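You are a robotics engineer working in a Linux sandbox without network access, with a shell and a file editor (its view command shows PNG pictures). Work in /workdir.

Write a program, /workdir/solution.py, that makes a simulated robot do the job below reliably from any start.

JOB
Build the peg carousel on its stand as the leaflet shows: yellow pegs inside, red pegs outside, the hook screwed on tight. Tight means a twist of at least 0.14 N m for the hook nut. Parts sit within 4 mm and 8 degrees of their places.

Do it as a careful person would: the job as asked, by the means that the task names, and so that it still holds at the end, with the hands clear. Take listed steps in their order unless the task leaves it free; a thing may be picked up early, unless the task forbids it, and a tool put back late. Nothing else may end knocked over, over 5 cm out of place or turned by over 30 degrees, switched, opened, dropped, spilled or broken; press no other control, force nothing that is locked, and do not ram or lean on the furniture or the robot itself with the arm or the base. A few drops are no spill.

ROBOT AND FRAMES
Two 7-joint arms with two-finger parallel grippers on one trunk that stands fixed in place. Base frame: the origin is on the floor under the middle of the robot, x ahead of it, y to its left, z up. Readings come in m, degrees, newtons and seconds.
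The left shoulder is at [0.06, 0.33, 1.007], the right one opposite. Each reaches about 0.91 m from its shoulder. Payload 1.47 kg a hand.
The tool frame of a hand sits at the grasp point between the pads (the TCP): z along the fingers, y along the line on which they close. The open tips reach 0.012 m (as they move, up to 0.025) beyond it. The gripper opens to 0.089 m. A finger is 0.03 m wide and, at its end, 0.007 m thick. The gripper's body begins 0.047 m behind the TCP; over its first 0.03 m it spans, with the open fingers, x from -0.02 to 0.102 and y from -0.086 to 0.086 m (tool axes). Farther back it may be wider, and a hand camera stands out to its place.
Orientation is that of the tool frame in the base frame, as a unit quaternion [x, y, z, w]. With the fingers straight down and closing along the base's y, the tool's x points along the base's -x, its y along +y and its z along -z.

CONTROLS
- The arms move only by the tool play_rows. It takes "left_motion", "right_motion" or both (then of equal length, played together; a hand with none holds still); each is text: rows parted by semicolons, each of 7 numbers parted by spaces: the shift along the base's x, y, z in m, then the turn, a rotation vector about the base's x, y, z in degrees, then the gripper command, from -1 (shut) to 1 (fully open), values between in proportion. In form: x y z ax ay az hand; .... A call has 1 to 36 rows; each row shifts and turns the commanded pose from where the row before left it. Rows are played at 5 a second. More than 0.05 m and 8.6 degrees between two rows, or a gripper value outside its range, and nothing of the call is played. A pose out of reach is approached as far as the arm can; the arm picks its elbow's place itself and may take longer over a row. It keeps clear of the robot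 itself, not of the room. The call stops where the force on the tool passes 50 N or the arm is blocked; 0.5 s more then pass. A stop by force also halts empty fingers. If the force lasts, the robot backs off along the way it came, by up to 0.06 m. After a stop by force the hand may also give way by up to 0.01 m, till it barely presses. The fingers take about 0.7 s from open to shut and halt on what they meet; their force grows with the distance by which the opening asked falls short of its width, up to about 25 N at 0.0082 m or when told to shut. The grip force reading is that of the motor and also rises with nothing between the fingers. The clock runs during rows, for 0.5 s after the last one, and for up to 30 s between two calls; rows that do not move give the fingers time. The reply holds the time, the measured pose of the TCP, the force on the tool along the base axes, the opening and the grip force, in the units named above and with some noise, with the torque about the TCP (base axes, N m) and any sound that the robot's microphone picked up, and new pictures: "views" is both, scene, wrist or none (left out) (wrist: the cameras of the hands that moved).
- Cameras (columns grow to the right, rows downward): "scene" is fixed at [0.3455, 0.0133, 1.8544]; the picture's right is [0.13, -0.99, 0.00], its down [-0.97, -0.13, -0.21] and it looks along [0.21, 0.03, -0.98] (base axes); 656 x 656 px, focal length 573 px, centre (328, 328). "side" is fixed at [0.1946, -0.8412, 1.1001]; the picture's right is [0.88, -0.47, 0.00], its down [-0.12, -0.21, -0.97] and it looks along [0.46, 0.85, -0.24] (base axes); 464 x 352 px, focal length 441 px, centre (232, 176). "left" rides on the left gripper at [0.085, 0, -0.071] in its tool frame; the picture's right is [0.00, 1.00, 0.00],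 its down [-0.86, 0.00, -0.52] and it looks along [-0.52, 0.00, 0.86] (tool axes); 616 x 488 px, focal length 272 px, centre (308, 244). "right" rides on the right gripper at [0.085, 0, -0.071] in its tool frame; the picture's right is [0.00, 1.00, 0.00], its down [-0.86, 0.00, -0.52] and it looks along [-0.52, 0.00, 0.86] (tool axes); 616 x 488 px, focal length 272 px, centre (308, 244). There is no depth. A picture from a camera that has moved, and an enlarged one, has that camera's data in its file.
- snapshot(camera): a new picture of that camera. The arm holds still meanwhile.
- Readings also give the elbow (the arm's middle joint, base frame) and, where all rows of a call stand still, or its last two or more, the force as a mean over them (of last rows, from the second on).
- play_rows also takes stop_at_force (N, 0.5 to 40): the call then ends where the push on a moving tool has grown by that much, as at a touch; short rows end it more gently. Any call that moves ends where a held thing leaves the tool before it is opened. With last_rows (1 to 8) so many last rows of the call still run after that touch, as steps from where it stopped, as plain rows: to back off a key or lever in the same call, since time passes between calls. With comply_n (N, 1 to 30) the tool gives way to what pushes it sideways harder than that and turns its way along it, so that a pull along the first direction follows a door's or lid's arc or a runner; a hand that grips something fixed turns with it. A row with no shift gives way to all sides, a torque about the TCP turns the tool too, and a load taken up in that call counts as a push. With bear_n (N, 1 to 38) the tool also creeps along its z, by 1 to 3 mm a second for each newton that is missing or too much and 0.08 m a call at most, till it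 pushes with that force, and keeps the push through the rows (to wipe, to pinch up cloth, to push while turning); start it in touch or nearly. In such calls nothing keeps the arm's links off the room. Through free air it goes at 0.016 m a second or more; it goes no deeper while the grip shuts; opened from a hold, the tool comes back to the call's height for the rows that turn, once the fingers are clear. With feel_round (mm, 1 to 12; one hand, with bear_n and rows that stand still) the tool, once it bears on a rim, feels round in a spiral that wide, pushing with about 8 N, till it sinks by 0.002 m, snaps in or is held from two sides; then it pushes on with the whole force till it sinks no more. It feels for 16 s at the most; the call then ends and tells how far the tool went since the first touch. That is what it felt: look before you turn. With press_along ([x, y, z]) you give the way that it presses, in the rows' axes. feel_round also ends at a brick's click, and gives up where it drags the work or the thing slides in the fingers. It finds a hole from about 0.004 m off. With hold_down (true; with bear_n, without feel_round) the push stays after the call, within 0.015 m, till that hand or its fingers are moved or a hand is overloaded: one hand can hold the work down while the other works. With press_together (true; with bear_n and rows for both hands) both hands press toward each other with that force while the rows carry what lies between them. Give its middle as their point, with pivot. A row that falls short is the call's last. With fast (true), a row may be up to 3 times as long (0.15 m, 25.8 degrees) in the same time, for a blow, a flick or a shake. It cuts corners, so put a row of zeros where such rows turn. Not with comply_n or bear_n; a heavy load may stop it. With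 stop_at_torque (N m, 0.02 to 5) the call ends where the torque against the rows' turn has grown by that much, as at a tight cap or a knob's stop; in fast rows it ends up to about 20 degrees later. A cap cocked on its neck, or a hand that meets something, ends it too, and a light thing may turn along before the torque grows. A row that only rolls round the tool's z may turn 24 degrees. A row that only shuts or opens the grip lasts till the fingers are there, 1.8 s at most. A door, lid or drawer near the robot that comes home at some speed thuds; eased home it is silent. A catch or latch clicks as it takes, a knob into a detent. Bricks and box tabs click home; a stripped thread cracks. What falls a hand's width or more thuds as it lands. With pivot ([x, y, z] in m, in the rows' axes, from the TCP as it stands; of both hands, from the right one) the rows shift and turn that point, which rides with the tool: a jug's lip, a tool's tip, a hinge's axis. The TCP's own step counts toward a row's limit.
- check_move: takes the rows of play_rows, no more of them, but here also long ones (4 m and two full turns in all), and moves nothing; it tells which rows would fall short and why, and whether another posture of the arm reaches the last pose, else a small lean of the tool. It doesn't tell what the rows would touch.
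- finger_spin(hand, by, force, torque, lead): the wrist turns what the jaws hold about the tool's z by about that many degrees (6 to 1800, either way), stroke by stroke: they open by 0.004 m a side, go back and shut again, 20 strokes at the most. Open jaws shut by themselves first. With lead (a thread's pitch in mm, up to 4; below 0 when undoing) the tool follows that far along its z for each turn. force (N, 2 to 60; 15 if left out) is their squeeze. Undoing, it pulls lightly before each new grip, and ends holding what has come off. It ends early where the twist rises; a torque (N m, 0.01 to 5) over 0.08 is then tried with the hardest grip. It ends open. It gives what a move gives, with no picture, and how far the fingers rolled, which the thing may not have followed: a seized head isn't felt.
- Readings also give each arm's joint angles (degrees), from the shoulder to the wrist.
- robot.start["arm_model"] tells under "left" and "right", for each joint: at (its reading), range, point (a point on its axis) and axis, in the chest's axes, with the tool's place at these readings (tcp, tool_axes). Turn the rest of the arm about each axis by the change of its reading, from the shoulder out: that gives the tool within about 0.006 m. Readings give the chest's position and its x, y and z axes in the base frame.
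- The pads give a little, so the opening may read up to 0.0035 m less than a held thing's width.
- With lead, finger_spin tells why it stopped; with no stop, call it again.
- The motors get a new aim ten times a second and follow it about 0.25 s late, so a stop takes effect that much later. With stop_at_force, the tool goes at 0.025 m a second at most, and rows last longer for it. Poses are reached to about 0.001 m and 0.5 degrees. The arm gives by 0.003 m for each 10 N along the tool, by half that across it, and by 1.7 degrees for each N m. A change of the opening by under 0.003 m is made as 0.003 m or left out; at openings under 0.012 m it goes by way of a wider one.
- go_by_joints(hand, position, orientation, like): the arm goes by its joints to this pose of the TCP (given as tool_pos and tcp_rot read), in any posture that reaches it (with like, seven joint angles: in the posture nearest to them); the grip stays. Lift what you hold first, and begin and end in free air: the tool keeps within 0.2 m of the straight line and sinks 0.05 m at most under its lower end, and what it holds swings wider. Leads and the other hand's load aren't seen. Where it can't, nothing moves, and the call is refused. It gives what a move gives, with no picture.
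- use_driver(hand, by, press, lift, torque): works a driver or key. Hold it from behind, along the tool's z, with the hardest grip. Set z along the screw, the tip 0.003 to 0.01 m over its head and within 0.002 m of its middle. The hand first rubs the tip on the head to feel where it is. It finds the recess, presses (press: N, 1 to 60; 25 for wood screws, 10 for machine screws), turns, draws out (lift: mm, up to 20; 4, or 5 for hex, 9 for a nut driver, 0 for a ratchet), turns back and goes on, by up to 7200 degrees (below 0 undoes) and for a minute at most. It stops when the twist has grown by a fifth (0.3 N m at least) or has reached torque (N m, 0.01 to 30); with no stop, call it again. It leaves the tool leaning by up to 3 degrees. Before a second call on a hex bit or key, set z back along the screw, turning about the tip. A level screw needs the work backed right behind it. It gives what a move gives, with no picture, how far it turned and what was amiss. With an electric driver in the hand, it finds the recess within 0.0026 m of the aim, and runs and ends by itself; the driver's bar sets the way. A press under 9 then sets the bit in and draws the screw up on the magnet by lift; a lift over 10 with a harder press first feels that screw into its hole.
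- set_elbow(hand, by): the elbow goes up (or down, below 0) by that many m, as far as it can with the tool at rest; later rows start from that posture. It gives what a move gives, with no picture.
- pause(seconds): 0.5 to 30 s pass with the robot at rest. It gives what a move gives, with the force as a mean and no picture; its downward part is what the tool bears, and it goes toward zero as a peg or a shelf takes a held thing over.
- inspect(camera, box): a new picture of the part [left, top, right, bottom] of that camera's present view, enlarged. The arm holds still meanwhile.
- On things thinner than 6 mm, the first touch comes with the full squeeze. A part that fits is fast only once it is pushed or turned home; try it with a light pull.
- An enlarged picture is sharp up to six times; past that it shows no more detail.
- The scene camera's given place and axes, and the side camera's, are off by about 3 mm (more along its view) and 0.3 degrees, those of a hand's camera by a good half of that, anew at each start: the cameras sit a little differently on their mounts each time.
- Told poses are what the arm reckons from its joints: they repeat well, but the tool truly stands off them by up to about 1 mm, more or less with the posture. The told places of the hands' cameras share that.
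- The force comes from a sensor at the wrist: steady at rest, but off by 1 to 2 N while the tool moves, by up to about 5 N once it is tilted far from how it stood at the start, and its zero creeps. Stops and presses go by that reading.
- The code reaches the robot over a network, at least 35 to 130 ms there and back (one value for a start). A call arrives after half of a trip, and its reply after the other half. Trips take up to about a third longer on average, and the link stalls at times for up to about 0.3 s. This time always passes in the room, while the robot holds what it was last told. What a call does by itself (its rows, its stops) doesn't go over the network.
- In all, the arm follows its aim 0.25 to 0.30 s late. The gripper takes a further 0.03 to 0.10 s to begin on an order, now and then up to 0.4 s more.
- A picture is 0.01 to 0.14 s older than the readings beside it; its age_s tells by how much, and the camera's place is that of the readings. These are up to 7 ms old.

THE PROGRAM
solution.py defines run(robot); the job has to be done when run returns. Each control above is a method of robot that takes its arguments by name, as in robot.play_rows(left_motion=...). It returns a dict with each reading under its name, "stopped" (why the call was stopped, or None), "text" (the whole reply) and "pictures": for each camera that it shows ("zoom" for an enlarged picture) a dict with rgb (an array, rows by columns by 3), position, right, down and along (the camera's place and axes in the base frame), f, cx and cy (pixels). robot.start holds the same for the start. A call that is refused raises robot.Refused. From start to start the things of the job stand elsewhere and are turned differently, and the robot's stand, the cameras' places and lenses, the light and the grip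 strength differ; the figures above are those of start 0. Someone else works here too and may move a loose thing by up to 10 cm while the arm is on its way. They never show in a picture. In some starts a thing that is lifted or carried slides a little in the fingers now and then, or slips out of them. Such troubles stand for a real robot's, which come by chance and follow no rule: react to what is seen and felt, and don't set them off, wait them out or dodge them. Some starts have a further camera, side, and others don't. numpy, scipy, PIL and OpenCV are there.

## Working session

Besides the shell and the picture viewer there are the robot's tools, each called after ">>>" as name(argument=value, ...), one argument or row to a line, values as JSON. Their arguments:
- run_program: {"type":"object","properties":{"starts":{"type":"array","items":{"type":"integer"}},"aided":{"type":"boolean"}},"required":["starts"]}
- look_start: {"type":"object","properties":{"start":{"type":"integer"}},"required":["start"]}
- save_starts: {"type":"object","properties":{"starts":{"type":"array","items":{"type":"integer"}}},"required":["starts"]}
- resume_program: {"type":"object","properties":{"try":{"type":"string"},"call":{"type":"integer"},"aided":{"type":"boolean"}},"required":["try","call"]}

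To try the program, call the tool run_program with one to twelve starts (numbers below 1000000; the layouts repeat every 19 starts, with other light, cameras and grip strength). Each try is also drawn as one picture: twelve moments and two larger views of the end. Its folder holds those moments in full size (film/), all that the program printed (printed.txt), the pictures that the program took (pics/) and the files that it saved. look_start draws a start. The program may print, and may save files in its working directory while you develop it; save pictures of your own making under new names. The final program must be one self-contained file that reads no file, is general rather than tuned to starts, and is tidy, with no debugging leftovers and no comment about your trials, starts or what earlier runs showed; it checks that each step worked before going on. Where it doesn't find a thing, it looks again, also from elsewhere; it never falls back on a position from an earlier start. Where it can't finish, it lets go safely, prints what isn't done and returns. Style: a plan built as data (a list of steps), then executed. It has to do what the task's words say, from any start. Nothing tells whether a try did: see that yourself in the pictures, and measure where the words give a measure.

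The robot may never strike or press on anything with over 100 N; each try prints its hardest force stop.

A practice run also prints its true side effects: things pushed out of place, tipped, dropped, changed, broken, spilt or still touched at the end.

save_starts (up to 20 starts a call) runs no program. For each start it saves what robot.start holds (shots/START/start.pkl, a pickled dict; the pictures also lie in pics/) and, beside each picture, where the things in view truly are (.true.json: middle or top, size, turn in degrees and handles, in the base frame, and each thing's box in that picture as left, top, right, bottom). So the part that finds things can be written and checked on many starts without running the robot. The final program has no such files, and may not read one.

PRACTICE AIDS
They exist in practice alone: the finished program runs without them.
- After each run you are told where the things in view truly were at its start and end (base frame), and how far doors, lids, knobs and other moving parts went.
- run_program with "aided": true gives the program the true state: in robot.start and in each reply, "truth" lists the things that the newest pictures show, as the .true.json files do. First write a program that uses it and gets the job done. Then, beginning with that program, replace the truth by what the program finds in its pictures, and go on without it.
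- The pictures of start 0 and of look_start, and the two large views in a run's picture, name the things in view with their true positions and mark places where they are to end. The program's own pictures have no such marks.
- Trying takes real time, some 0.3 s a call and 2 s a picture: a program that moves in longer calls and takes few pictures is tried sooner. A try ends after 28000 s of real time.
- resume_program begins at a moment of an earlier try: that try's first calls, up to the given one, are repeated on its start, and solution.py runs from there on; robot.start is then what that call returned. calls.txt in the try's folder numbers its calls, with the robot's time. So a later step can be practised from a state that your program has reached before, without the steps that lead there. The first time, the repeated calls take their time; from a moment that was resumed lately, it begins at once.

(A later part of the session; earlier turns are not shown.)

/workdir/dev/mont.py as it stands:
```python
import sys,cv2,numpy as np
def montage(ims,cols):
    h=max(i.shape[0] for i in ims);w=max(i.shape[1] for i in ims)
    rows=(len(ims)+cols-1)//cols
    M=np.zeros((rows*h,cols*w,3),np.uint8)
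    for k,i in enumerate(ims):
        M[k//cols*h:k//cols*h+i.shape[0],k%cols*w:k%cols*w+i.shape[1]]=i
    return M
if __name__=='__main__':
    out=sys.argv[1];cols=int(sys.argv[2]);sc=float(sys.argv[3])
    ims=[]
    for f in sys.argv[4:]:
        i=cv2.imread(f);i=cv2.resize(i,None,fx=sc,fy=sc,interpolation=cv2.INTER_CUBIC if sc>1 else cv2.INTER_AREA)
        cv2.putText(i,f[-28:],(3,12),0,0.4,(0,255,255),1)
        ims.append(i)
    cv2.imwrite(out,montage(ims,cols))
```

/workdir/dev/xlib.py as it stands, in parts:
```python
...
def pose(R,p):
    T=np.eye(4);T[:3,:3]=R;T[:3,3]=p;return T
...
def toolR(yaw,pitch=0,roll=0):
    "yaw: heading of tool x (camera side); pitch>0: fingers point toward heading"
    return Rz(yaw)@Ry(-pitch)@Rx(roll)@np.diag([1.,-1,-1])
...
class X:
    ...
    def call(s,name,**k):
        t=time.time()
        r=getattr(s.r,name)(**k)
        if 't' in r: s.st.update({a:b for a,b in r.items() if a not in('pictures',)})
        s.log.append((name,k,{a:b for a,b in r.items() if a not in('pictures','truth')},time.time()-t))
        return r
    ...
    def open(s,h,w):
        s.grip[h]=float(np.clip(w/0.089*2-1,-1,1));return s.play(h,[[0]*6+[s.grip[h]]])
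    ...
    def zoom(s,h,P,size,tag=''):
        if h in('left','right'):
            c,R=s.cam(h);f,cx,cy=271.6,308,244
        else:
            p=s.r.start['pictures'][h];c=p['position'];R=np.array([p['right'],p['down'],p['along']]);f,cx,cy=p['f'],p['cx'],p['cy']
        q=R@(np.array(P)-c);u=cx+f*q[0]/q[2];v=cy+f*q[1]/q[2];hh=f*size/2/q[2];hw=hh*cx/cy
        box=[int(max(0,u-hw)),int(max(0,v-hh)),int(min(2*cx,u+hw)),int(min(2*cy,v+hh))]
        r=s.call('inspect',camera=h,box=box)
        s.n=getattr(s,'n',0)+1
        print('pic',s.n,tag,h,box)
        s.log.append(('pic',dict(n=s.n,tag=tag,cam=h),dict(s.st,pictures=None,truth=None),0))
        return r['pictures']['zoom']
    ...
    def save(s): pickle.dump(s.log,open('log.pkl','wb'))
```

>>> run_program(
  starts=[0],
)

```text
start 0: the program ran to its end; ended at 79 s after 52 calls; force stops 0; side effects: none; picture: runs/004_start0/film.png
truly, at the start (base frame, m): carousel arm middle [0.788, 0.211, 0.756], turned 65.0 degrees; hanging peg middle [0.485, -0.372, 0.77], turned -31.0 degrees; hanging peg middle [0.663, -0.309, 0.779], turned 42.0 degrees; carousel arm middle [0.531, 0.239, 0.754], turned 161.0 degrees; hanging peg middle [0.718, -0.161, 0.779], turned -52.0 degrees; hanging peg middle [0.737, -0.261, 0.779], turned 159.0 degrees; carousel arm middle [0.712, 0.311, 0.771], turned 6.0 degrees; hanging peg middle [0.62, -0.43, 0.779], turned -54.0 degrees; hanging peg middle [0.523, -0.034, 0.779], turned 48.0 degrees; carousel arm middle [0.675, 0.258, 0.768], turned 0.0 degrees; hanging peg middle [0.58, -0.419, 0.779], turned -84.0 degrees; hanging peg middle [0.542, -0.294, 0.779], turned 74.0 degrees; carousel arm middle [0.613, 0.421, 0.756], turned 172.0 degrees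; hanging peg middle [0.732, -0.113, 0.779], turned 92.0 degrees; hanging peg middle [0.744, -0.329, 0.779], turned -150.0 degrees; carousel arm middle [0.626, 0.107, 0.756], turned 12.0 degrees
truly, at the end (base frame, m): carousel arm middle [0.788, 0.211, 0.756], turned 65.0 degrees; hanging peg middle [0.485, -0.372, 0.77], turned -31.0 degrees; hanging peg middle [0.663, -0.309, 0.779], turned 42.0 degrees; carousel arm middle [0.531, 0.239, 0.754], turned 161.0 degrees; hanging peg middle [0.718, -0.161, 0.779], turned -52.0 degrees; hanging peg middle [0.737, -0.261, 0.779], turned 159.0 degrees; carousel arm middle [0.712, 0.311, 0.771], turned 6.0 degrees; hanging peg middle [0.62, -0.43, 0.779], turned -54.0 degrees; hanging peg middle [0.523, -0.034, 0.779], turned 48.0 degrees; carousel arm middle [0.675, 0.258, 0.768], turned 0.0 degrees; hanging peg middle [0.58, -0.419, 0.779], turned -84.0 degrees; hanging peg middle [0.542, -0.294, 0.779], turned 74.0 degrees; carousel arm middle [0.613, 0.421, 0.756], turned 172.0 degrees; hanging peg middle [0.732, -0.113, 0.779], turned 92.0 degrees; hanging peg middle [0.744, -0.329, 0.779], turned -150.0 degrees; carousel arm middle [0.626, 0.107, 0.756], turned 12.0 degrees
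39] err mm [ 0.2  1.2 -0.5] deg 0.27 [158.2, -67.2, -111.6, 53.3, -54.4, 96.6, 26.6] t 36.7 real 34
pic 11 arm left [197, 131, 421, 309]
left at [0.6748 0.2554 0.8768] err mm [-0.2  0.4  0.2] deg 0.32 [140.3, -67.0, -98.1, 80.9, -65.7, 85.9, -51.3] t 39.8 real 37
pic 12 arm left [196, 131, 419, 308]
left at [0.6756 0.2204 0.8692] err mm [0.6 2.3 0.2] deg 0.15 [158.7, -63.2, -108.4, 72.2, -72.8, 96.4, -45.4] t 41.9 real 39
pic 13 arm left [196, 128, 421, 307]
left at [0.5992 0.2006 0.9485] err mm [-0.8  0.6 -1.5] deg 0.43 [135.2, -49.5, -96.5, 94.4, -49.6, 82.6, 44.4] t 45.0 real 42
left at [0.6184 0.1528 0.8538] err mm [ 0.8 -2.1  0.6] deg 0.14 [133.6, -50.7, -112.1, 107.7, -32.9, 43.5, 130.8] t 49.0 real 45
pic 14 arm2 left [212, 142, 403, 293]
left at [0.4849 0.1912 0.8689] err mm [-0.1  0.2 -0.2] deg 0.47 [106.9, -37.3, -91.1, 133.0, -32.6, 46.3, 127.2] t 50.6 real 47
pic 15 hook left [212, 145, 401, 295]
left at [0.4886 0.1599 0.874 ] err mm [ 0.7 -0.6  0.4] deg 0.17 [123.8, -45.1, -91.4, 123.1, -50.7, 66.6, 67.7] t 53.5 real 50
pic 16 hook left [212, 145, 401, 295]
left at [0.4315 0.1598 0.8596] err mm [-0.1 -0.2 -0. ] deg 0.27 [98.8, -36.6, -72.1, 153.6, -89.5, 44.8, 94.5] t 55.2 real 52
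pic 17 hook left [213, 145, 402, 295]
left at [0.4882 0.1381 0.8708] err mm [-0.6 -0.4 -0.6] deg 0.15 [137.7, -50.0, -94.2, 114.7, -56.3, 81.1, -14.6] t 58.3 real 55
pic 18 hook left [212, 146, 401, 296]
left at [0.4653 0.1521 0.8726] err mm [ 0.8 -0.4  1.2] deg 0.49 [121.6, -61.5, -80.7, 131.8, -73.0, 78.1, -85.3] t 61.2 real 58
pic 19 hook left [215, 143, 404, 293]
left at [0.5006 0.1604 1.0006] err mm [0.6 0.4 0.6] deg 0.49 [123.1, -47.9, -76.8, 108.7, -46.1, 86.7, -34.1] t 63.7 real 60
right at [ 0.4488 -0.2005  1.0003] err mm [-1.2 -0.5  0.3] deg 0.18 [44.3, -13.7, -23.7, 124.6, -5.9, 68.2, -66.6] t 67.5 real 63
right at [ 0.4876 -0.0743  0.8729] err mm [ 0.3 -0.6 -0.7] deg 0.21 [53.3, 2.6, -19.2, 141.3, 53.4, 9.8, -64.4] t 70.0 real 65
pic 20 peg right [242, 168, 372, 271]
right at [ 0.5371 -0.0175  0.8857] err mm [-0.5  0.3  0.3] deg 0.37 [54.5, 34.2, -26.8, 85.5, 12.0, 73.6, -21.8] t 72.0 real 67
pic 21 peg right [243, 168, 372, 270]
right at [ 0.5457 -0.0553  0.8831] err mm [-0.3 -0.6 -0. ] deg 0.19 [56.2, 31.8, -39.8, 94.8, 34.9, 71.4, 46.7] t 75.1 real 70
pic 22 peg right [242, 169, 371, 271]
right at [ 0.4905 -0.0691  0.8759] err mm [ 0.   1.  -0.3] deg 0.23 [87.3, 5.6, -55.4, 137.9, 37.4, 18.3, 131.3] t 78.4 real 73
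pic 23 peg right [241, 168, 371, 271]
```

```bash
cd /workdir; cat runs/004*/printed.txt | cut -c1-200; ls runs/004*
```

```text
/workdir/runs/004_start0 2 True
right at [ 0.3498 -0.4492  1.0801] err mm [-0.2  0.8  0.1] deg 0.00 [48.4, -53.0, -42.2, 124.9, -32.8, 98.1, -165.4] t 3.0 real 2
left at [0.4473 0.2391 1.0525] err mm [-52.7  39.1  22.5] deg 104.13 [153.7, -102.9, -26.8, 108.9, -80.7, 153.7, -175.4] t 6.6 real 5
left at [0.4474 0.2377 1.0516] err mm [-181.4  211.   147. ] deg 135.90 [153.8, -103.0, -26.9, 109.0, -80.8, 153.6, -175.4] t 8.2 real 6
pic 1 hub left [367, 307, 441, 366]
left at [0.4474 0.2378 1.0517] err mm [-213.8  229.8  134.2] deg 134.32 [153.7, -103.0, -26.9, 109.0, -80.8, 153.6, -175.4] t 9.1 real 7
pic 2 hub left [367, 307, 441, 366]
left at [0.4478 0.2371 1.0508] err mm [-213.4  245.1  133.3] deg 74.24 [155.8, -104.1, -25.1, 109.0, -82.1, 155.5, -175.4] t 10.0 real 9
pic 3 hub left [368, 306, 443, 365]
left at [0.6509 0.0211 0.9324] err mm [-23.6  24.   13.8] deg 15.32 [175.5, -72.5, -88.6, 55.4, -76.1, 100.9, -62.9] t 14.6 real 13
pic 4 hub left [183, 132, 350, 264]
left at [0.6621 0.0092 0.917 ] err mm [ 0.9  1.2 -0.5] deg 0.35 [166.4, -72.0, -91.1, 71.2, -77.3, 85.8, 28.5] t 17.5 real 15
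pic 5 hub left [223, 152, 396, 289]
left at [0.6684 0.0061 0.9178] err mm [-8.1  3.5 -0.8] deg 44.91 [175.1, -73.7, -90.0, 58.5, -80.0, 94.6, 69.6] t 19.6 real 18
pic 6 hub left [226, 155, 398, 290]
left at [0.6612 0.0162 0.9162] err mm [ 0.2 -0.5 -0.2] deg 0.36 [173.5, -48.4, -128.0, 74.3, -36.7, 64.7, 175.3] t 23.4 real 21
pic 7 hub left [222, 151, 395, 287]
left at [0.5491 0.2003 0.9999] err mm [-0.9  0.3 -0.1] deg 0.30 [123.4, -32.1, -92.1, 103.0, -33.1, 77.7, 98.5] t 26.0 real 24
left at [0.6219 0.2565 0.8631] err mm [ 0.3 -1.5  0.5] deg 0.23 [118.1, -40.7, -106.9, 124.2, -85.9, 35.4, 67.1] t 28.4 real 26
pic 8 arm left [194, 132, 417, 309]
left at [0.6751 0.2622 0.876 ] err mm [ 0.1  1.2 -0.6] deg 0.16 [145.2, -51.5, -118.2, 82.7, -46.0, 73.3, 121.2] t 31.5 real 29
pic 9 arm left [196, 133, 419, 310]
left at [0.6756 0.2967 0.8701] err mm [ 0.6 -1.2  1.1] deg 0.18 [131.0, -59.3, -110.7, 85.1, -36.7, 67.4, 109.2] t 33.6 real 31
pic 10 arm left [195, 129, 419, 306]
left at [0.697  0.2592 0.8739] err mm [ 0.2  1.2 -0.5] deg 0.27 [158.2, -67.2, -111.6, 53.3, -54.4, 96.6, 26.6] t 36.7 real 34
pic 11 arm left [197, 131, 421, 309]
left at [0.6748 0.2554 0.8768] err mm [-0.2  0.4  0.2] deg 0.32 [140.3, -67.0, -98.1, 80.9, -65.7, 85.9, -51.3] t 39.8 real 37
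pic 12 arm left [196, 131, 419, 308]
left at [0.6756 0.2204 0.8692] err mm [0.6 2.3 0.2] deg 0.15 [158.7, -63.2, -108.4, 72.2, -72.8, 96.4, -45.4] t 41.9 real 39
pic 13 arm left [196, 128, 421, 307]
left at [0.5992 0.2006 0.9485] err mm [-0.8  0.6 -1.5] deg 0.43 [135.2, -49.5, -96.5, 94.4, -49.6, 82.6, 44.4] t 45.0 real 42
left at [0.6184 0.1528 0.8538] err mm [ 0.8 -2.1  0.6] deg 0.14 [133.6, -50.7, -112.1, 107.7, -32.9, 43.5, 130.8] t 49.0 real 45
pic 14 arm2 left [212, 142, 403, 293]
left at [0.4849 0.1912 0.8689] err mm [-0.1  0.2 -0.2] deg 0.47 [106.9, -37.3, -91.1, 133.0, -32.6, 46.3, 127.2] t 50.6 real 47
pic 15 hook left [212, 145, 401, 295]
left at [0.4886 0.1599 0.874 ] err mm [ 0.7 -0.6  0.4] deg 0.17 [123.8, -45.1, -91.4, 123.1, -50.7, 66.6, 67.7] t 53.5 real 50
pic 16 hook left [212, 145, 401, 295]
left at [0.4315 0.1598 0.8596] err mm [-0.1 -0.2 -0. ] deg 0.27 [98.8, -36.6, -72.1, 153.6, -89.5, 44.8, 94.5] t 55.2 real 52
pic 17 hook left [213, 145, 402, 295]
left at [0.4882 0.1381 0.8708] err mm [-0.6 -0.4 -0.6] deg 0.15 [137.7, -50.0, -94.2, 114.7, -56.3, 81.1, -14.6] t 58.3 real 55
pic 18 hook left [212, 146, 401, 296]
left at [0.4653 0.1521 0.8726] err mm [ 0.8 -0.4  1.2] deg 0.49 [121.6, -61.5, -80.7, 131.8, -73.0, 78.1, -85.3] t 61.2 real 58
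pic 19 hook left [215, 143, 404, 293]
left at [0.5006 0.1604 1.0006] err mm [0.6 0.4 0.6] deg 0.49 [123.1, -47.9, -76.8, 108.7, -46.1, 86.7, -34.1] t 63.7 real 60
right at [ 0.4488 -0.2005  1.0003] err mm [-1.2 -0.5  0.3] deg 0.18 [44.3, -13.7, -23.7, 124.6, -5.9, 68.2, -66.6] t 67.5 real 63
right at [ 0.4876 -0.0743  0.8729] err mm [ 0.3 -0.6 -0.7] deg 0.21 [53.3, 2.6, -19.2, 141.3, 53.4, 9.8, -64.4] t 70.0 real 65
pic 20 peg right [242, 168, 372, 271]
right at [ 0.5371 -0.0175  0.8857] err mm [-0.5  0.3  0.3] deg 0.37 [54.5, 34.2, -26.8, 85.5, 12.0, 73.6, -21.8] t 72.0 real 67
pic 21 peg right [243, 168, 372, 270]
right at [ 0.5457 -0.0553  0.8831] err mm [-0.3 -0.6 -0. ] deg 0.19 [56.2, 31.8, -39.8, 94.8, 34.9, 71.4, 46.7] t 75.1 real 70
pic 22 peg right [242, 169, 371, 271]
right at [ 0.4905 -0.0691  0.8759] err mm [ 0.   1.  -0.3] deg 0.23 [87.3, 5.6, -55.4, 137.9, 37.4, 18.3, 131.3] t 78.4 real 73
pic 23 peg right [241, 168, 371, 271]
calls.txt
film
film.png
log.pkl
pics
printed.txt
solution.py
```

```bash
cd /workdir/runs/004_start0/pics; python3 ../../../dev/mont.py ../../../dev/m0.png 3 1 004_zoom.png 005_zoom.png 007_zoom.png 00[89]_zoom.png 01[0-4]_zoom.png;  python3 ../../../dev/mont.py ../../../dev/m1.png 3 1 01[5-9]_zoom.png 02?_zoom.png
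```

```text
[ WARN:0@0.009] global loadsave.cpp:275 findDecoder imread_('004_zoom.png'): can't open/read file: check file path/integrity
Traceback (most recent call last):
  File "/workdir/runs/004_start0/pics/../../../dev/mont.py", line 13, in <module>
    i=cv2.imread(f);i=cv2.resize(i,None,fx=sc,fy=sc,interpolation=cv2.INTER_CUBIC if sc>1 else cv2.INTER_AREA)
                      ~~~~~~~~~~^^^^^^^^^^^^^^^^^^^^^^^^^^^^^^^^^^^^^^^^^^^^^^^^^^^^^^^^^^^^^^^^^^^^^^^^^^^^^^
cv2.error: OpenCV(4.12.0) /io/opencv/modules/imgproc/src/resize.cpp:4208: error: (-215:Assertion failed) !ssize.empty() in function 'resize'
```

View /workdir/dev/m0.png

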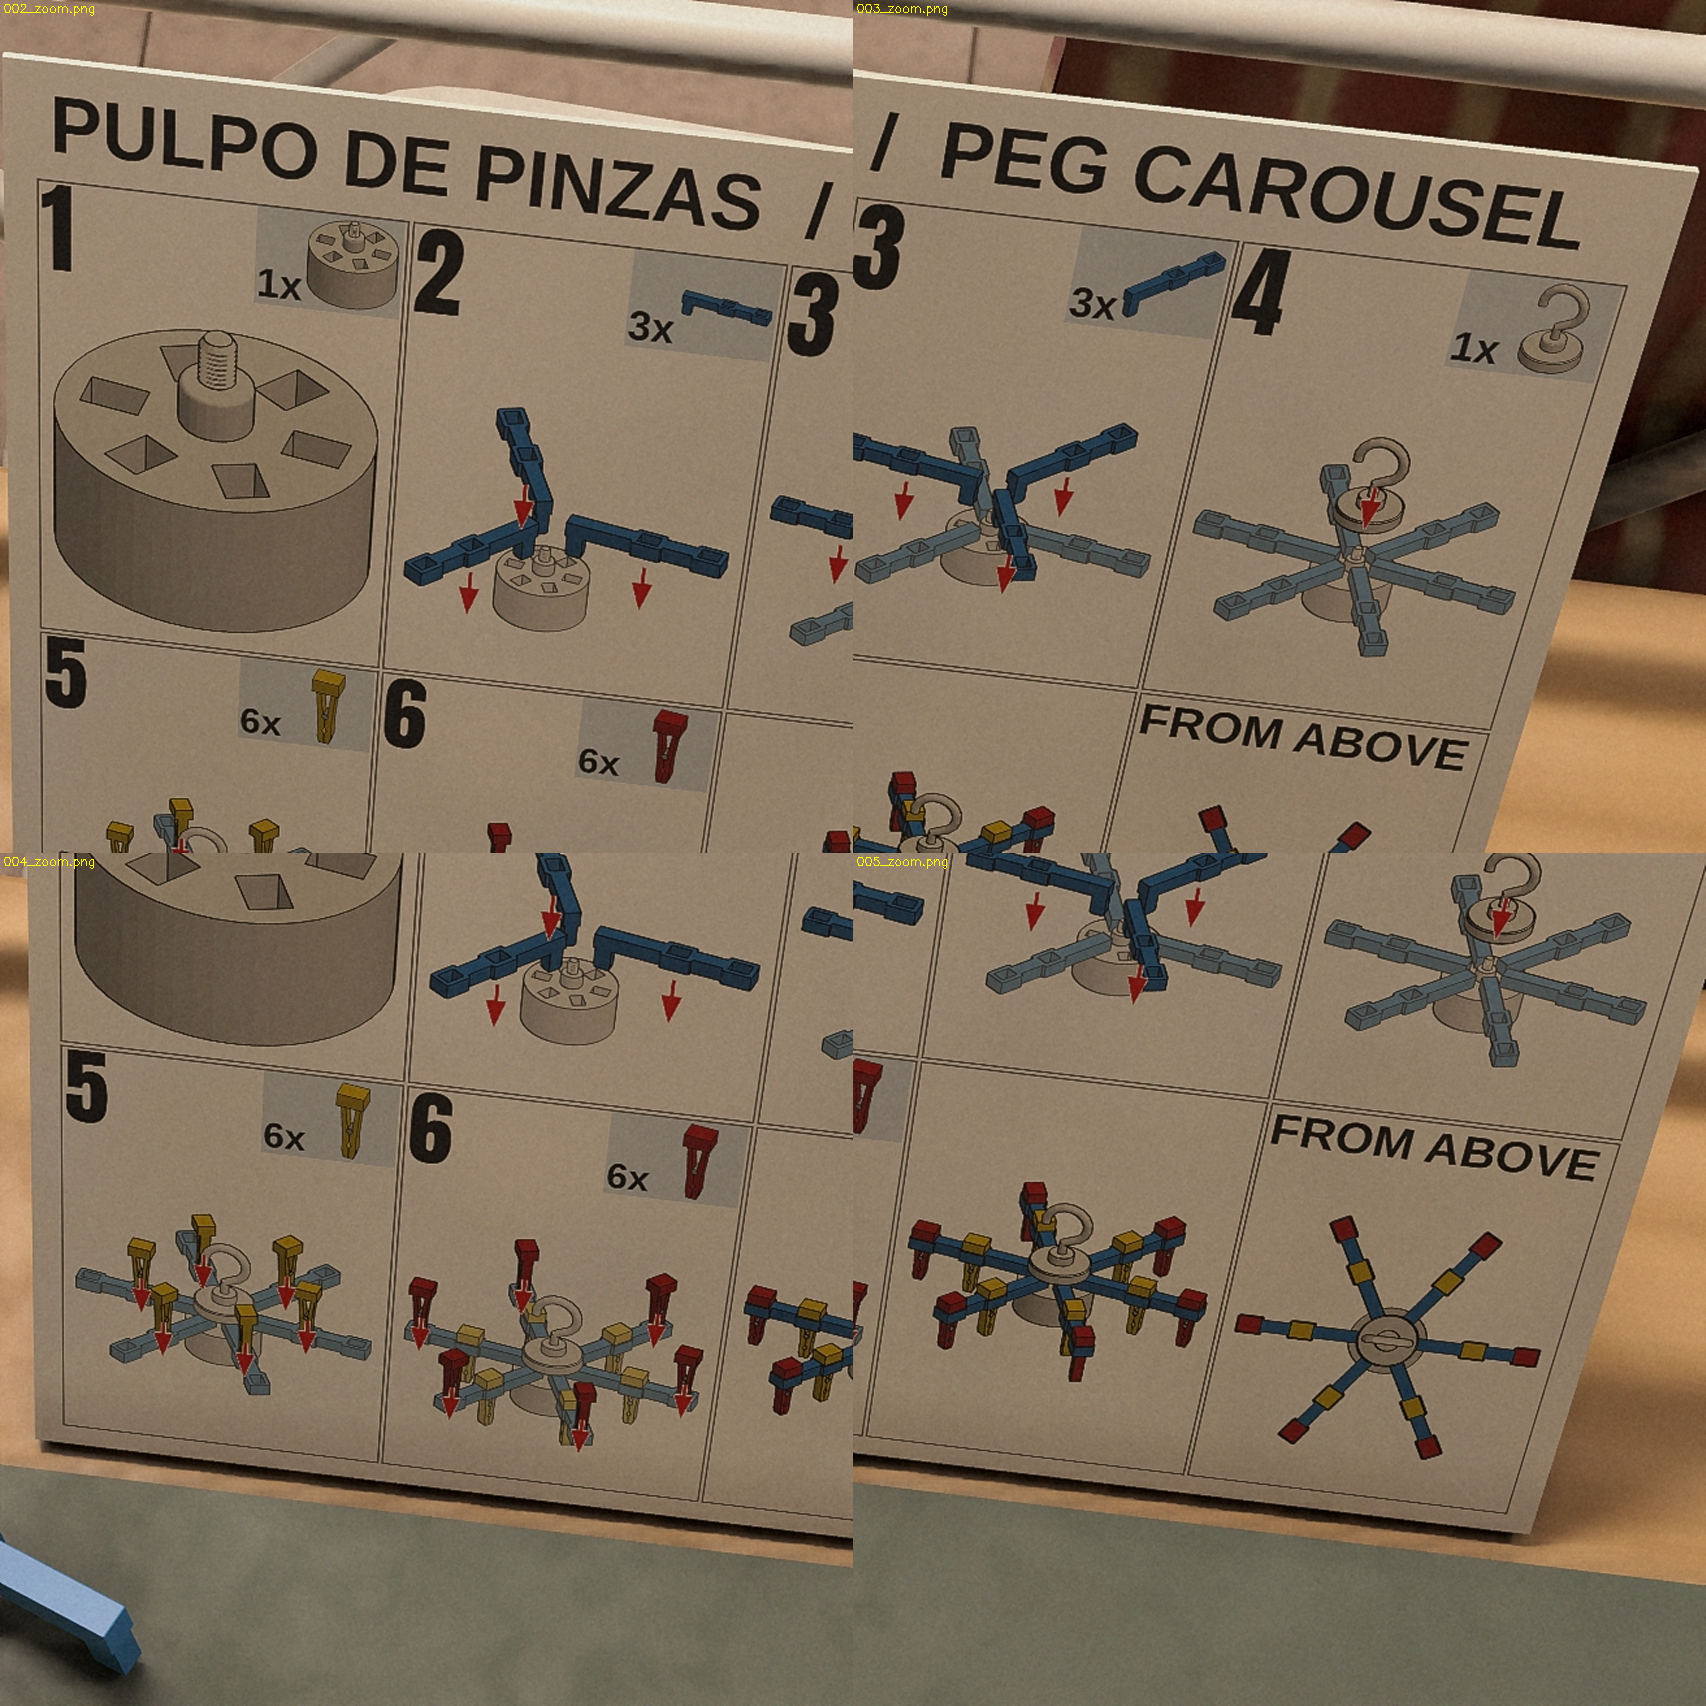

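View /workdir/dev/m1.png

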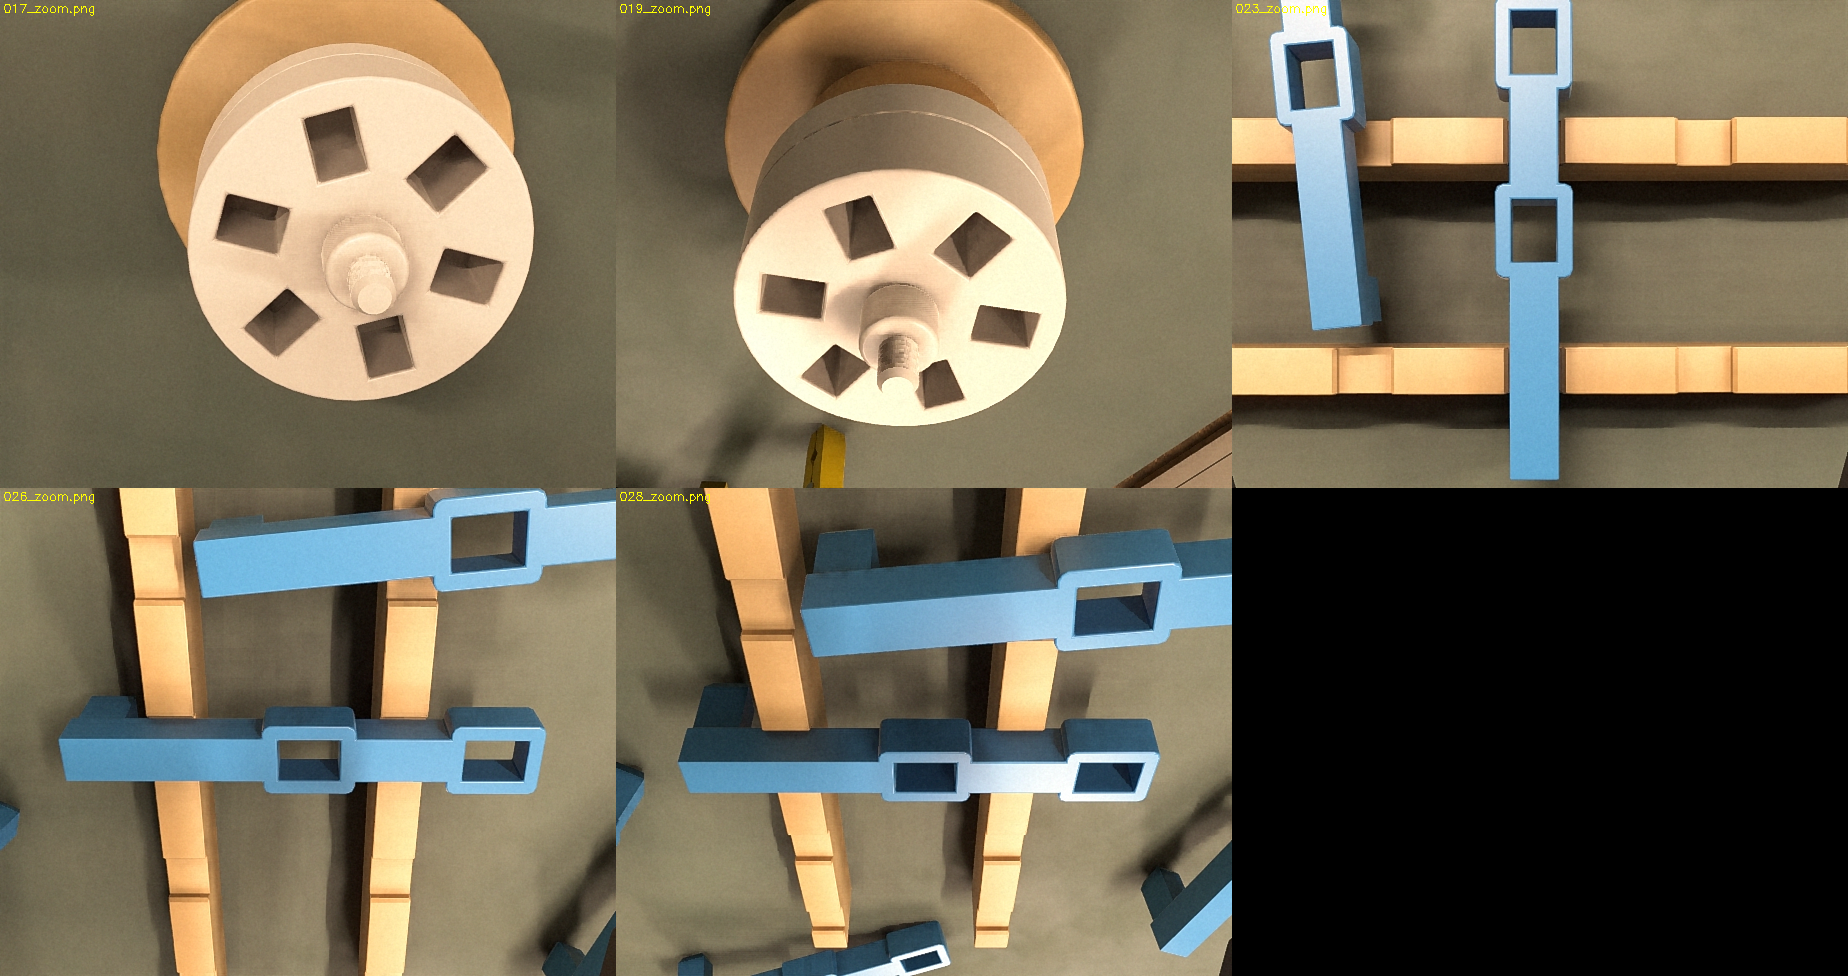

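```bash
cd /workdir/runs/004_start0/pics; ls *zoom.png | tr '\n' ' '; python3 ../../../dev/mont.py ../../../dev/m1.png 3 1 $(ls *zoom.png | tail -12)
```

```text
005_zoom.png 007_zoom.png 009_zoom.png 012_zoom.png 014_zoom.png 017_zoom.png 019_zoom.png 023_zoom.png 026_zoom.png 028_zoom.png 031_zoom.png 033_zoom.png 036_zoom.png 040_zoom.png 042_zoom.png 044_zoom.png 047_zoom.png 049_zoom.png 052_zoom.png 057_zoom.png 059_zoom.png 062_zoom.png 064_zoom.png 
```

View /workdir/dev/m1.png

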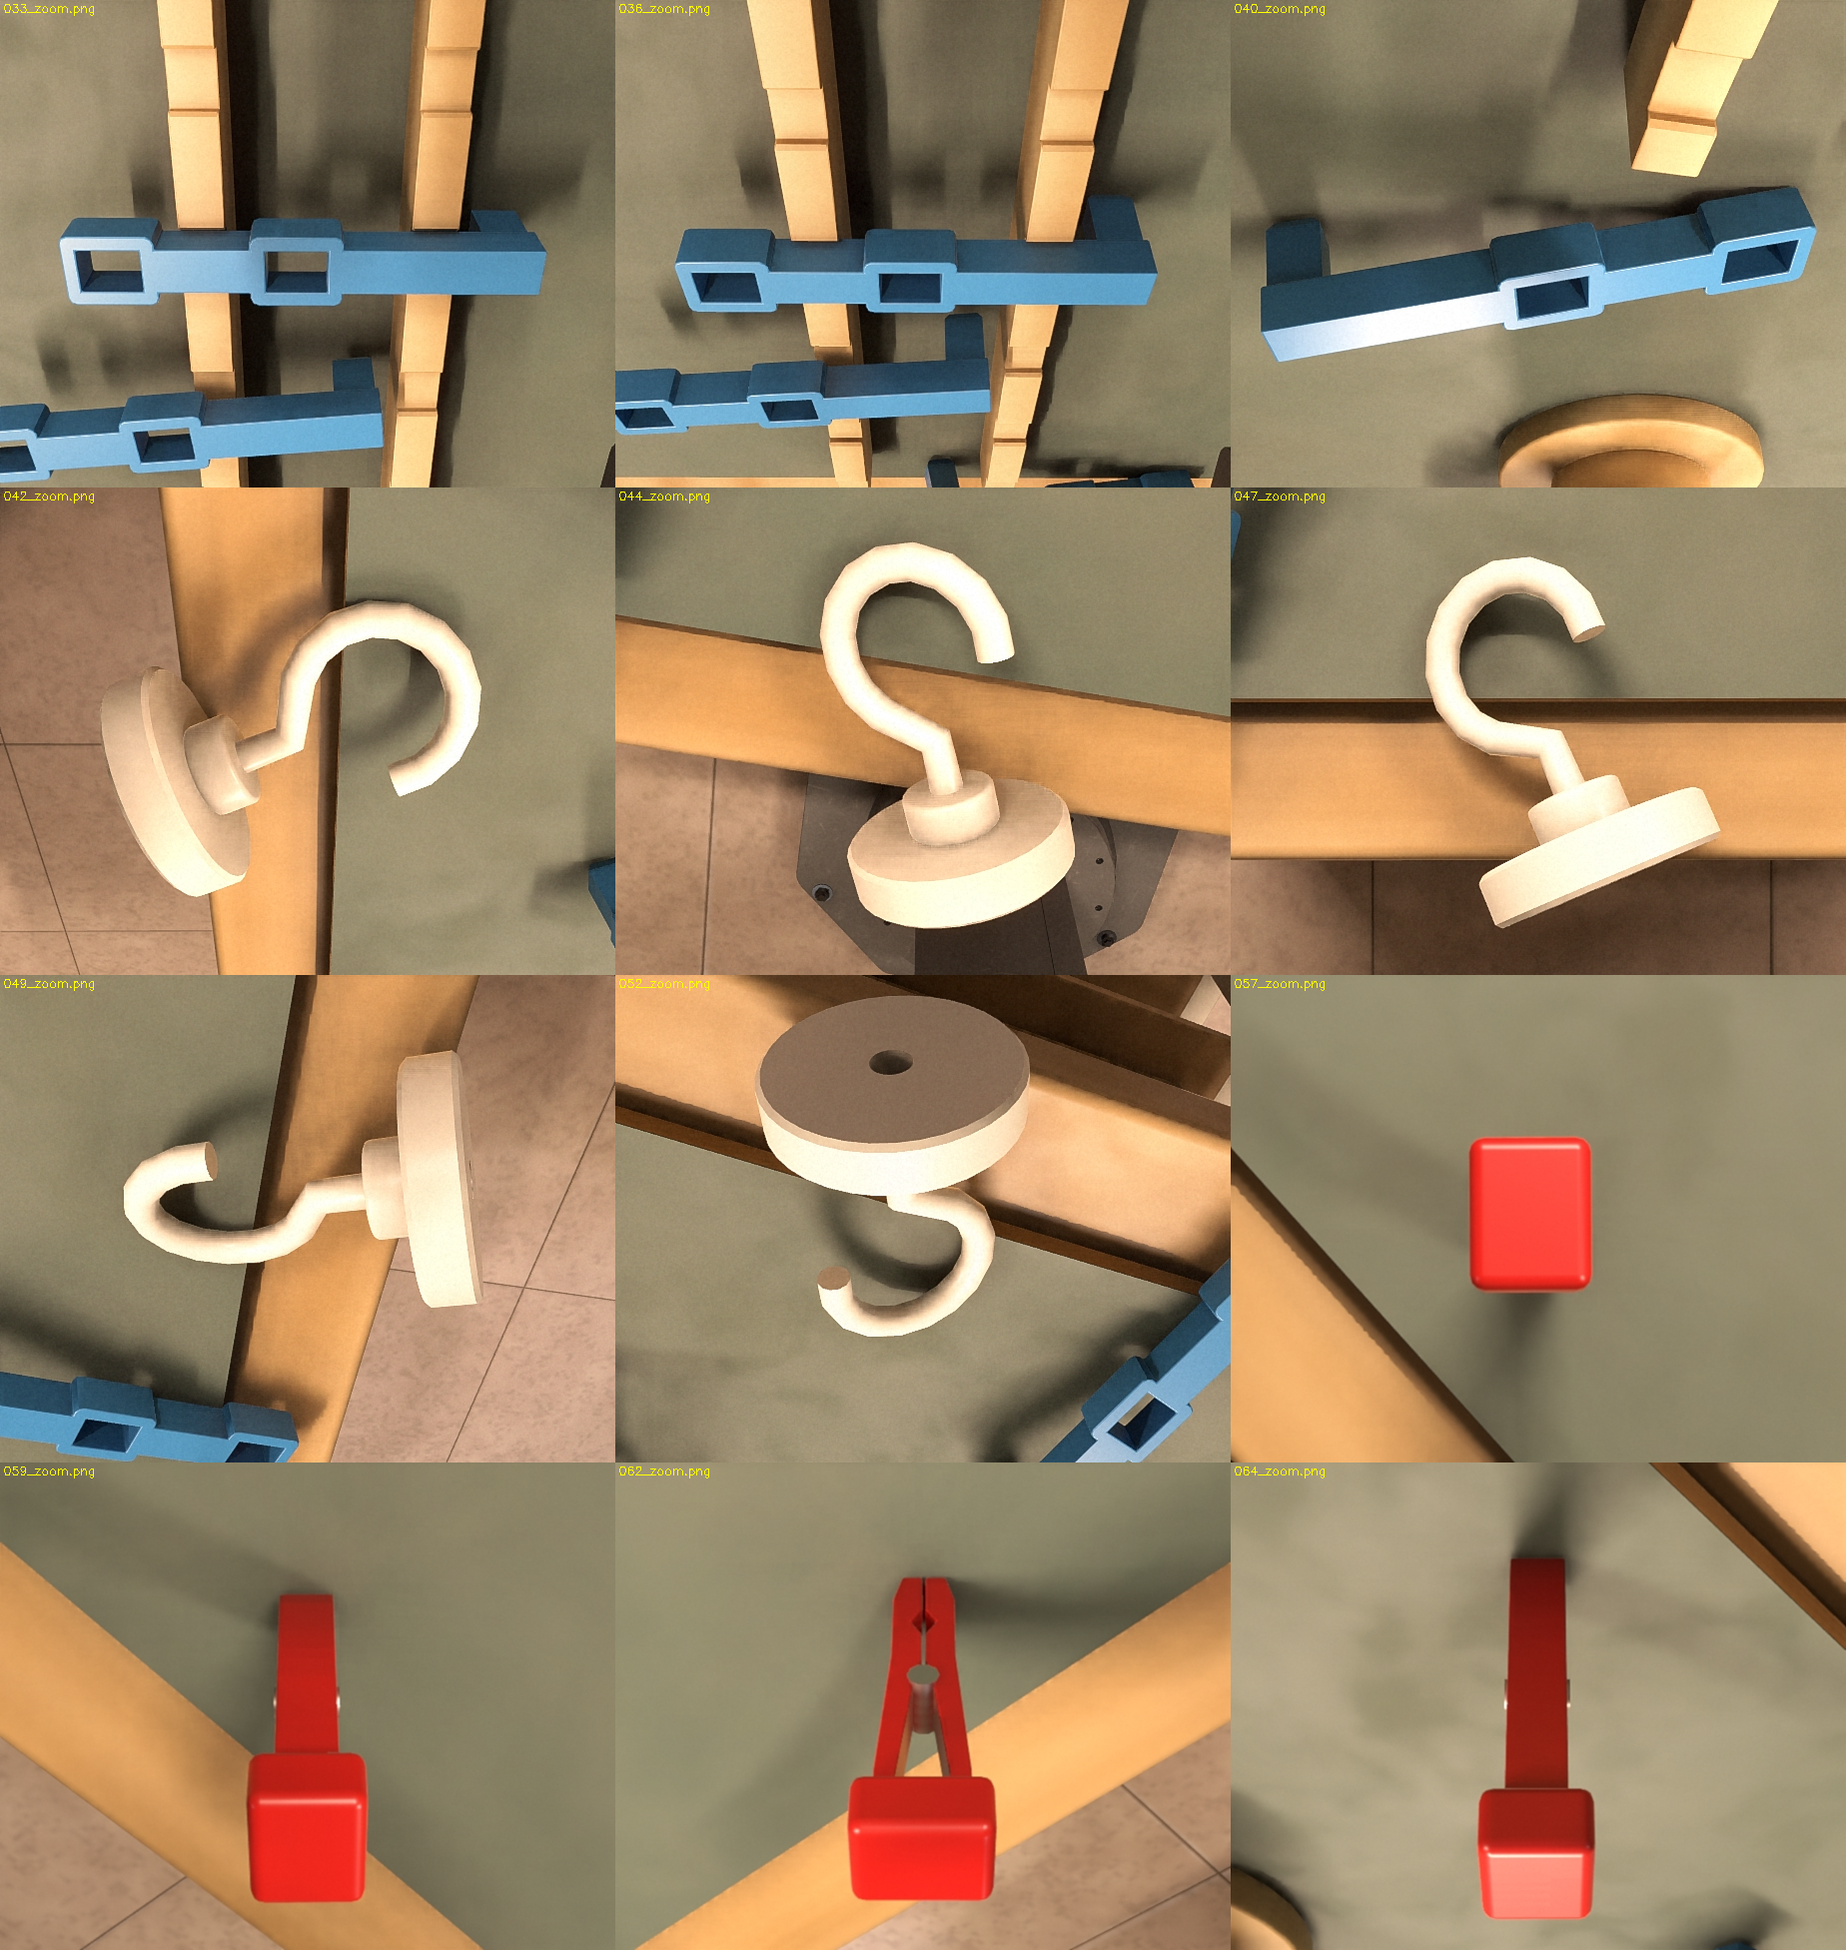

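```bash
cd /workdir; cat > dev/x2.py <<'E'
def run(robot):
    x=X(robot)
    try: go(x)
    finally: x.save()
def go(x):
    P=np.array([0.43,-0.33,0.89])
    c=x.r.start['pictures']['side']['position'];az=np.degrees(np.arctan2(P[1]-c[1],P[0]-c[0]))
    x.go('right',pose(toolR(120),[0.42,-0.3,1.0]),pose(toolR(az),P))
    x.call('pause',seconds=0.5)
    x.zoom('side',P+[0,0,0.13],0.36,'all')
    for w in (0.089,0.06,0.04,0.025,0.012,0):
        x.open('right',w);r=x.call('pause',seconds=0.5);print(w,r['right_opening'],r['right_grasp_force'],r['t'])
        x.zoom('side',P+[0,0,0.04],0.15,'front')
        x.call('snapshot',camera='right')
    x.go('right',pose(toolR(az-90),P),opening=0.03)
    x.zoom('side',P+[0,0,0.13],0.36,'all')
    x.zoom('side',P+[0,0,0.04],0.15,'side')
    r=x.call('go_by_joints',hand='left',position=[0.5,0.2,1.0],orientation=list(Rot.from_matrix(toolR(0)).as_quat()),like=[20,20,0,90,0,80,0]);print(r['text'])
    r=x.call('go_by_joints',hand='left',position=[0.55,0.1,1.0],orientation=list(Rot.from_matrix(toolR(-100,20)).as_quat()),like=[40,20,-20,90,0,80,-80]);print(r['text'])
E
cat dev/xlib.py dev/x2.py > solution.py
cat > dev/grid.py <<'E'
import sys,json,pickle,glob,cv2,numpy as np
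from scipy.spatial.transform import Rotation as Rot
def load(f):
    j=json.load(open(f[:-4]+'.json'));return cv2.imread(f),np.array(j['position']),np.array([j['right'],j['down'],j['along']]),j
def ortho(f,O,U,V,ur,vr,s,step=10):
    "resample picture on the plane O+uU+vV (mm ranges), s px per mm, with grid"
    im,c,R,j=load(f)
    u,v=np.meshgrid(np.arange(ur[0],ur[1],1/s),np.arange(vr[0],vr[1],1/s))
    P=O+(u[...,None]*U+v[...,None]*V)/1000
    q=(P-c)@R.T
    o=cv2.remap(im,(j['cx']-.5+j['f']*q[...,0]/q[...,2]).astype('f4'),(j['cy']-.5+j['f']*q[...,1]/q[...,2]).astype('f4'),cv2.INTER_CUBIC)
    o=(255*(o/255.)**0.6).astype('u1');g=o.copy()
    for a in range(int(np.ceil(ur[0]/step))*step,ur[1],step):
        x=int(round((a-ur[0])*s));cv2.line(g,(x,0),(x,o.shape[0]),(0,255,0) if a else(0,0,255),1)
    for a in range(int(np.ceil(vr[0]/step))*step,vr[1],step):
        y=int(round((a-vr[0])*s));cv2.line(g,(0,y),(o.shape[1],y),(0,255,0) if a else(0,0,255),1)
    o=cv2.addWeighted(o,.7,g,.3,0)
    for a in range(int(np.ceil(ur[0]/step/2))*step*2,ur[1],2*step): cv2.putText(o,str(a),(int((a-ur[0])*s)+1,10),0,.35,(255,0,0),1)
    for a in range(int(np.ceil(vr[0]/step/2))*step*2,vr[1],2*step): cv2.putText(o,str(a),(0,int((a-vr[0])*s)-1),0,.35,(255,0,0),1)
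    return o
E
```

```text
(no output)
```

>>> run_program(
  starts=[0],
)

```text
start 0: the program ran to its end; ended at 28 s after 32 calls; force stops 0; side effects: none; picture: runs/005_start0/film.png
truly, at the start (base frame, m): carousel arm middle [0.788, 0.211, 0.756], turned 65.0 degrees; hanging peg middle [0.485, -0.372, 0.77], turned -31.0 degrees; hanging peg middle [0.663, -0.309, 0.779], turned 42.0 degrees; carousel arm middle [0.531, 0.239, 0.754], turned 161.0 degrees; hanging peg middle [0.718, -0.161, 0.779], turned -52.0 degrees; hanging peg middle [0.737, -0.261, 0.779], turned 159.0 degrees; carousel arm middle [0.712, 0.311, 0.771], turned 6.0 degrees; hanging peg middle [0.62, -0.43, 0.779], turned -54.0 degrees; hanging peg middle [0.523, -0.034, 0.779], turned 48.0 degrees; carousel arm middle [0.675, 0.258, 0.768], turned 0.0 degrees; hanging peg middle [0.58, -0.419, 0.779], turned -84.0 degrees; hanging peg middle [0.542, -0.294, 0.779], turned 74.0 degrees; carousel arm middle [0.613, 0.421, 0.756], turned 172.0 degrees; hanging peg middle [0.732, -0.113, 0.779], turned 92.0 degrees; hanging peg middle [0.744, -0.329, 0.779], turned -150.0 degrees; carousel arm middle [0.626, 0.107, 0.756], turned 12.0 degrees
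truly, at the end (base frame, m): carousel arm middle [0.788, 0.211, 0.756], turned 65.0 degrees; hanging peg middle [0.485, -0.372, 0.77], turned -31.0 degrees; hanging peg middle [0.663, -0.309, 0.779], turned 42.0 degrees; carousel arm middle [0.531, 0.239, 0.754], turned 161.0 degrees; hanging peg middle [0.718, -0.161, 0.779], turned -52.0 degrees; hanging peg middle [0.737, -0.261, 0.779], turned 159.0 degrees; carousel arm middle [0.712, 0.311, 0.771], turned 6.0 degrees; hanging peg middle [0.62, -0.43, 0.779], turned -54.0 degrees; hanging peg middle [0.523, -0.034, 0.779], turned 48.0 degrees; carousel arm middle [0.675, 0.258, 0.768], turned 0.0 degrees; hanging peg middle [0.58, -0.419, 0.779], turned -84.0 degrees; hanging peg middle [0.542, -0.294, 0.779], turned 74.0 degrees; carousel arm middle [0.613, 0.421, 0.756], turned 172.0 degrees; hanging peg middle [0.732, -0.113, 0.779], turned 92.0 degrees; hanging peg middle [0.744, -0.329, 0.779], turned -150.0 degrees; carousel arm middle [0.626, 0.107, 0.756], turned 12.0 degrees
right at [ 0.4299 -0.3299  0.8903] err mm [-0.1  0.1  0.3] deg 0.41 [24.6, -14.5, -24.3, 144.3, -7.7, 49.0, -58.9] t 3.6 real 3
pic 1 all side [19, 0, 390, 270]
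0.089 0.0889 0.1 6.7
pic 2 front side [131, 141, 280, 253]
0.06 0.06 0.1 9.2
pic 3 front side [131, 141, 280, 253]
0.04 0.0399 0.2 11.4
pic 4 front side [131, 141, 280, 253]
0.025 0.0247 0.1 13.7
pic 5 front side [131, 141, 280, 253]
0.012 0.0122 0.1 15.9
pic 6 front side [131, 141, 280, 253]
0 0.0 20.1 18.2
pic 7 front side [131, 141, 280, 253]
right at [ 0.4302 -0.3298  0.8905] err mm [0.2 0.2 0.5] deg 0.33 [12.8, -13.4, -12.7, 144.2, -3.6, 48.9, 27.3] t 21.4 real 23
pic 8 all side [19, 0, 390, 270]
pic 9 side side [131, 141, 280, 253]
t: 25.5
left_tool_pos: [0.5004, 0.2, 0.9998]
left_tcp_rot: [1.0, -0.001, 0.0, -0.001]
left_contact_force: [-0.2, 0.1, -0.1]
left_torque: [-0.02, -0.04, 0.0]
left_opening: 0.0889
left_grasp_force: 0.1
left_joint angles: [27.6, -3.1, -10.9, 114.9, -0.8, 68.2, 17.0]
left_elbow: [0.0959, 0.322, 1.3018]
right_tool_pos: [0.4303, -0.3299, 0.8905]
right_tcp_rot: [0.978, -0.21, 0.0, -0.002]
right_contact_force: [0.0, 0.0, 0.1]
right_torque: [-0.01, 0.0, 0.0]
right_opening: 0.03
right_grasp_force: 0.0
right_joint angles: [12.9, -13.4, -12.8, 144.2, -3.6, 48.9, 27.2]
right_elbow: [0.0451, -0.3449, 1.3038]
chest position: [0.0002, 0.0, 1.0069]
chest axes: [[1.0, 0.0, -0.0001], [0.0, 1.0, 0.0], [0.0001, 0.0, 1.0]]
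t: 28.5
left_tool_pos: [0.5499, 0.1001, 0.9998]
left_tcp_rot: [-0.633, 0.754, -0.112, -0.134]
left_contact_force: [-0.2, 0.4, 0.0]
left_torque: [-0.05, -0.02, 0.0]
left_opening: 0.0889
left_grasp_force: 0.0
left_joint angles: [17.3, 10.2, 0.0, 101.4, 21.7, 67.3, -90.9]
left_elbow: [0.159, 0.2989, 1.286]
right_tool_pos: [0.4302, -0.3299, 0.8906]
right_tcp_rot: [0.978, -0.21, 0.0, -0.002]
right_contact_force: [-0.2, -0.1, 0.1]
right_torque: [0.0, -0.02, 0.02]
right_opening: 0.03
right_grasp_force: 0.2
right_joint angles: [12.9, -13.4, -12.8, 144.2, -3.6, 48.9, 27.2]
right_elbow: [0.0451, -0.3449, 1.3038]
chest position: [0.0001, 0.0, 1.0069]
chest axes: [[1.0, 0.0, 0.0], [0.0, 1.0, 0.0], [0.0, 0.0, 1.0]]
```

```bash
cd /workdir; head -24 runs/005*/printed.txt; python3 - <<'E'
import sys;sys.path.insert(0,'dev')
from grid import *;from mont import montage
d='runs/005_start0/'
L=[l for l in pickle.load(open(d+'log.pkl','rb')) if l[0]=='pic']
fs=sorted(glob.glob(d+'pics/*zoom.png'))
A=[];B=[]
for l,f in zip(L,fs):
    st=l[2];R=Rot.from_quat(st['right_tcp_rot']).as_matrix();O=np.array(st['right_tool_pos'])
    n=l[1]['n'];U=R[:,1] if n<8 else R[:,0]
    if l[1]['tag']=='all': B.append(ortho(f,O,U,R[:,2],(-140,140),(-310,40),2.2,20))
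    elif n in(2,4,5,7): A.append(ortho(f,O,U,R[:,2],(-90,90),(-110,35),4))
    elif n==9: B.append(ortho(f,O,U,R[:,2],(-50,110),(-110,35),4))
cv2.imwrite('dev/m0.png',montage(A,2));cv2.imwrite('dev/m1.png',montage(B,3))
E
```

```text
right at [ 0.4299 -0.3299  0.8903] err mm [-0.1  0.1  0.3] deg 0.41 [24.6, -14.5, -24.3, 144.3, -7.7, 49.0, -58.9] t 3.6 real 3
pic 1 all side [19, 0, 390, 270]
0.089 0.0889 0.1 6.7
pic 2 front side [131, 141, 280, 253]
0.06 0.06 0.1 9.2
pic 3 front side [131, 141, 280, 253]
0.04 0.0399 0.2 11.4
pic 4 front side [131, 141, 280, 253]
0.025 0.0247 0.1 13.7
pic 5 front side [131, 141, 280, 253]
0.012 0.0122 0.1 15.9
pic 6 front side [131, 141, 280, 253]
0 0.0 20.1 18.2
pic 7 front side [131, 141, 280, 253]
right at [ 0.4302 -0.3298  0.8905] err mm [0.2 0.2 0.5] deg 0.33 [12.8, -13.4, -12.7, 144.2, -3.6, 48.9, 27.3] t 21.4 real 23
pic 8 all side [19, 0, 390, 270]
pic 9 side side [131, 141, 280, 253]
t: 25.5
left_tool_pos: [0.5004, 0.2, 0.9998]
left_tcp_rot: [1.0, -0.001, 0.0, -0.001]
left_contact_force: [-0.2, 0.1, -0.1]
left_torque: [-0.02, -0.04, 0.0]
left_opening: 0.0889
left_grasp_force: 0.1
```

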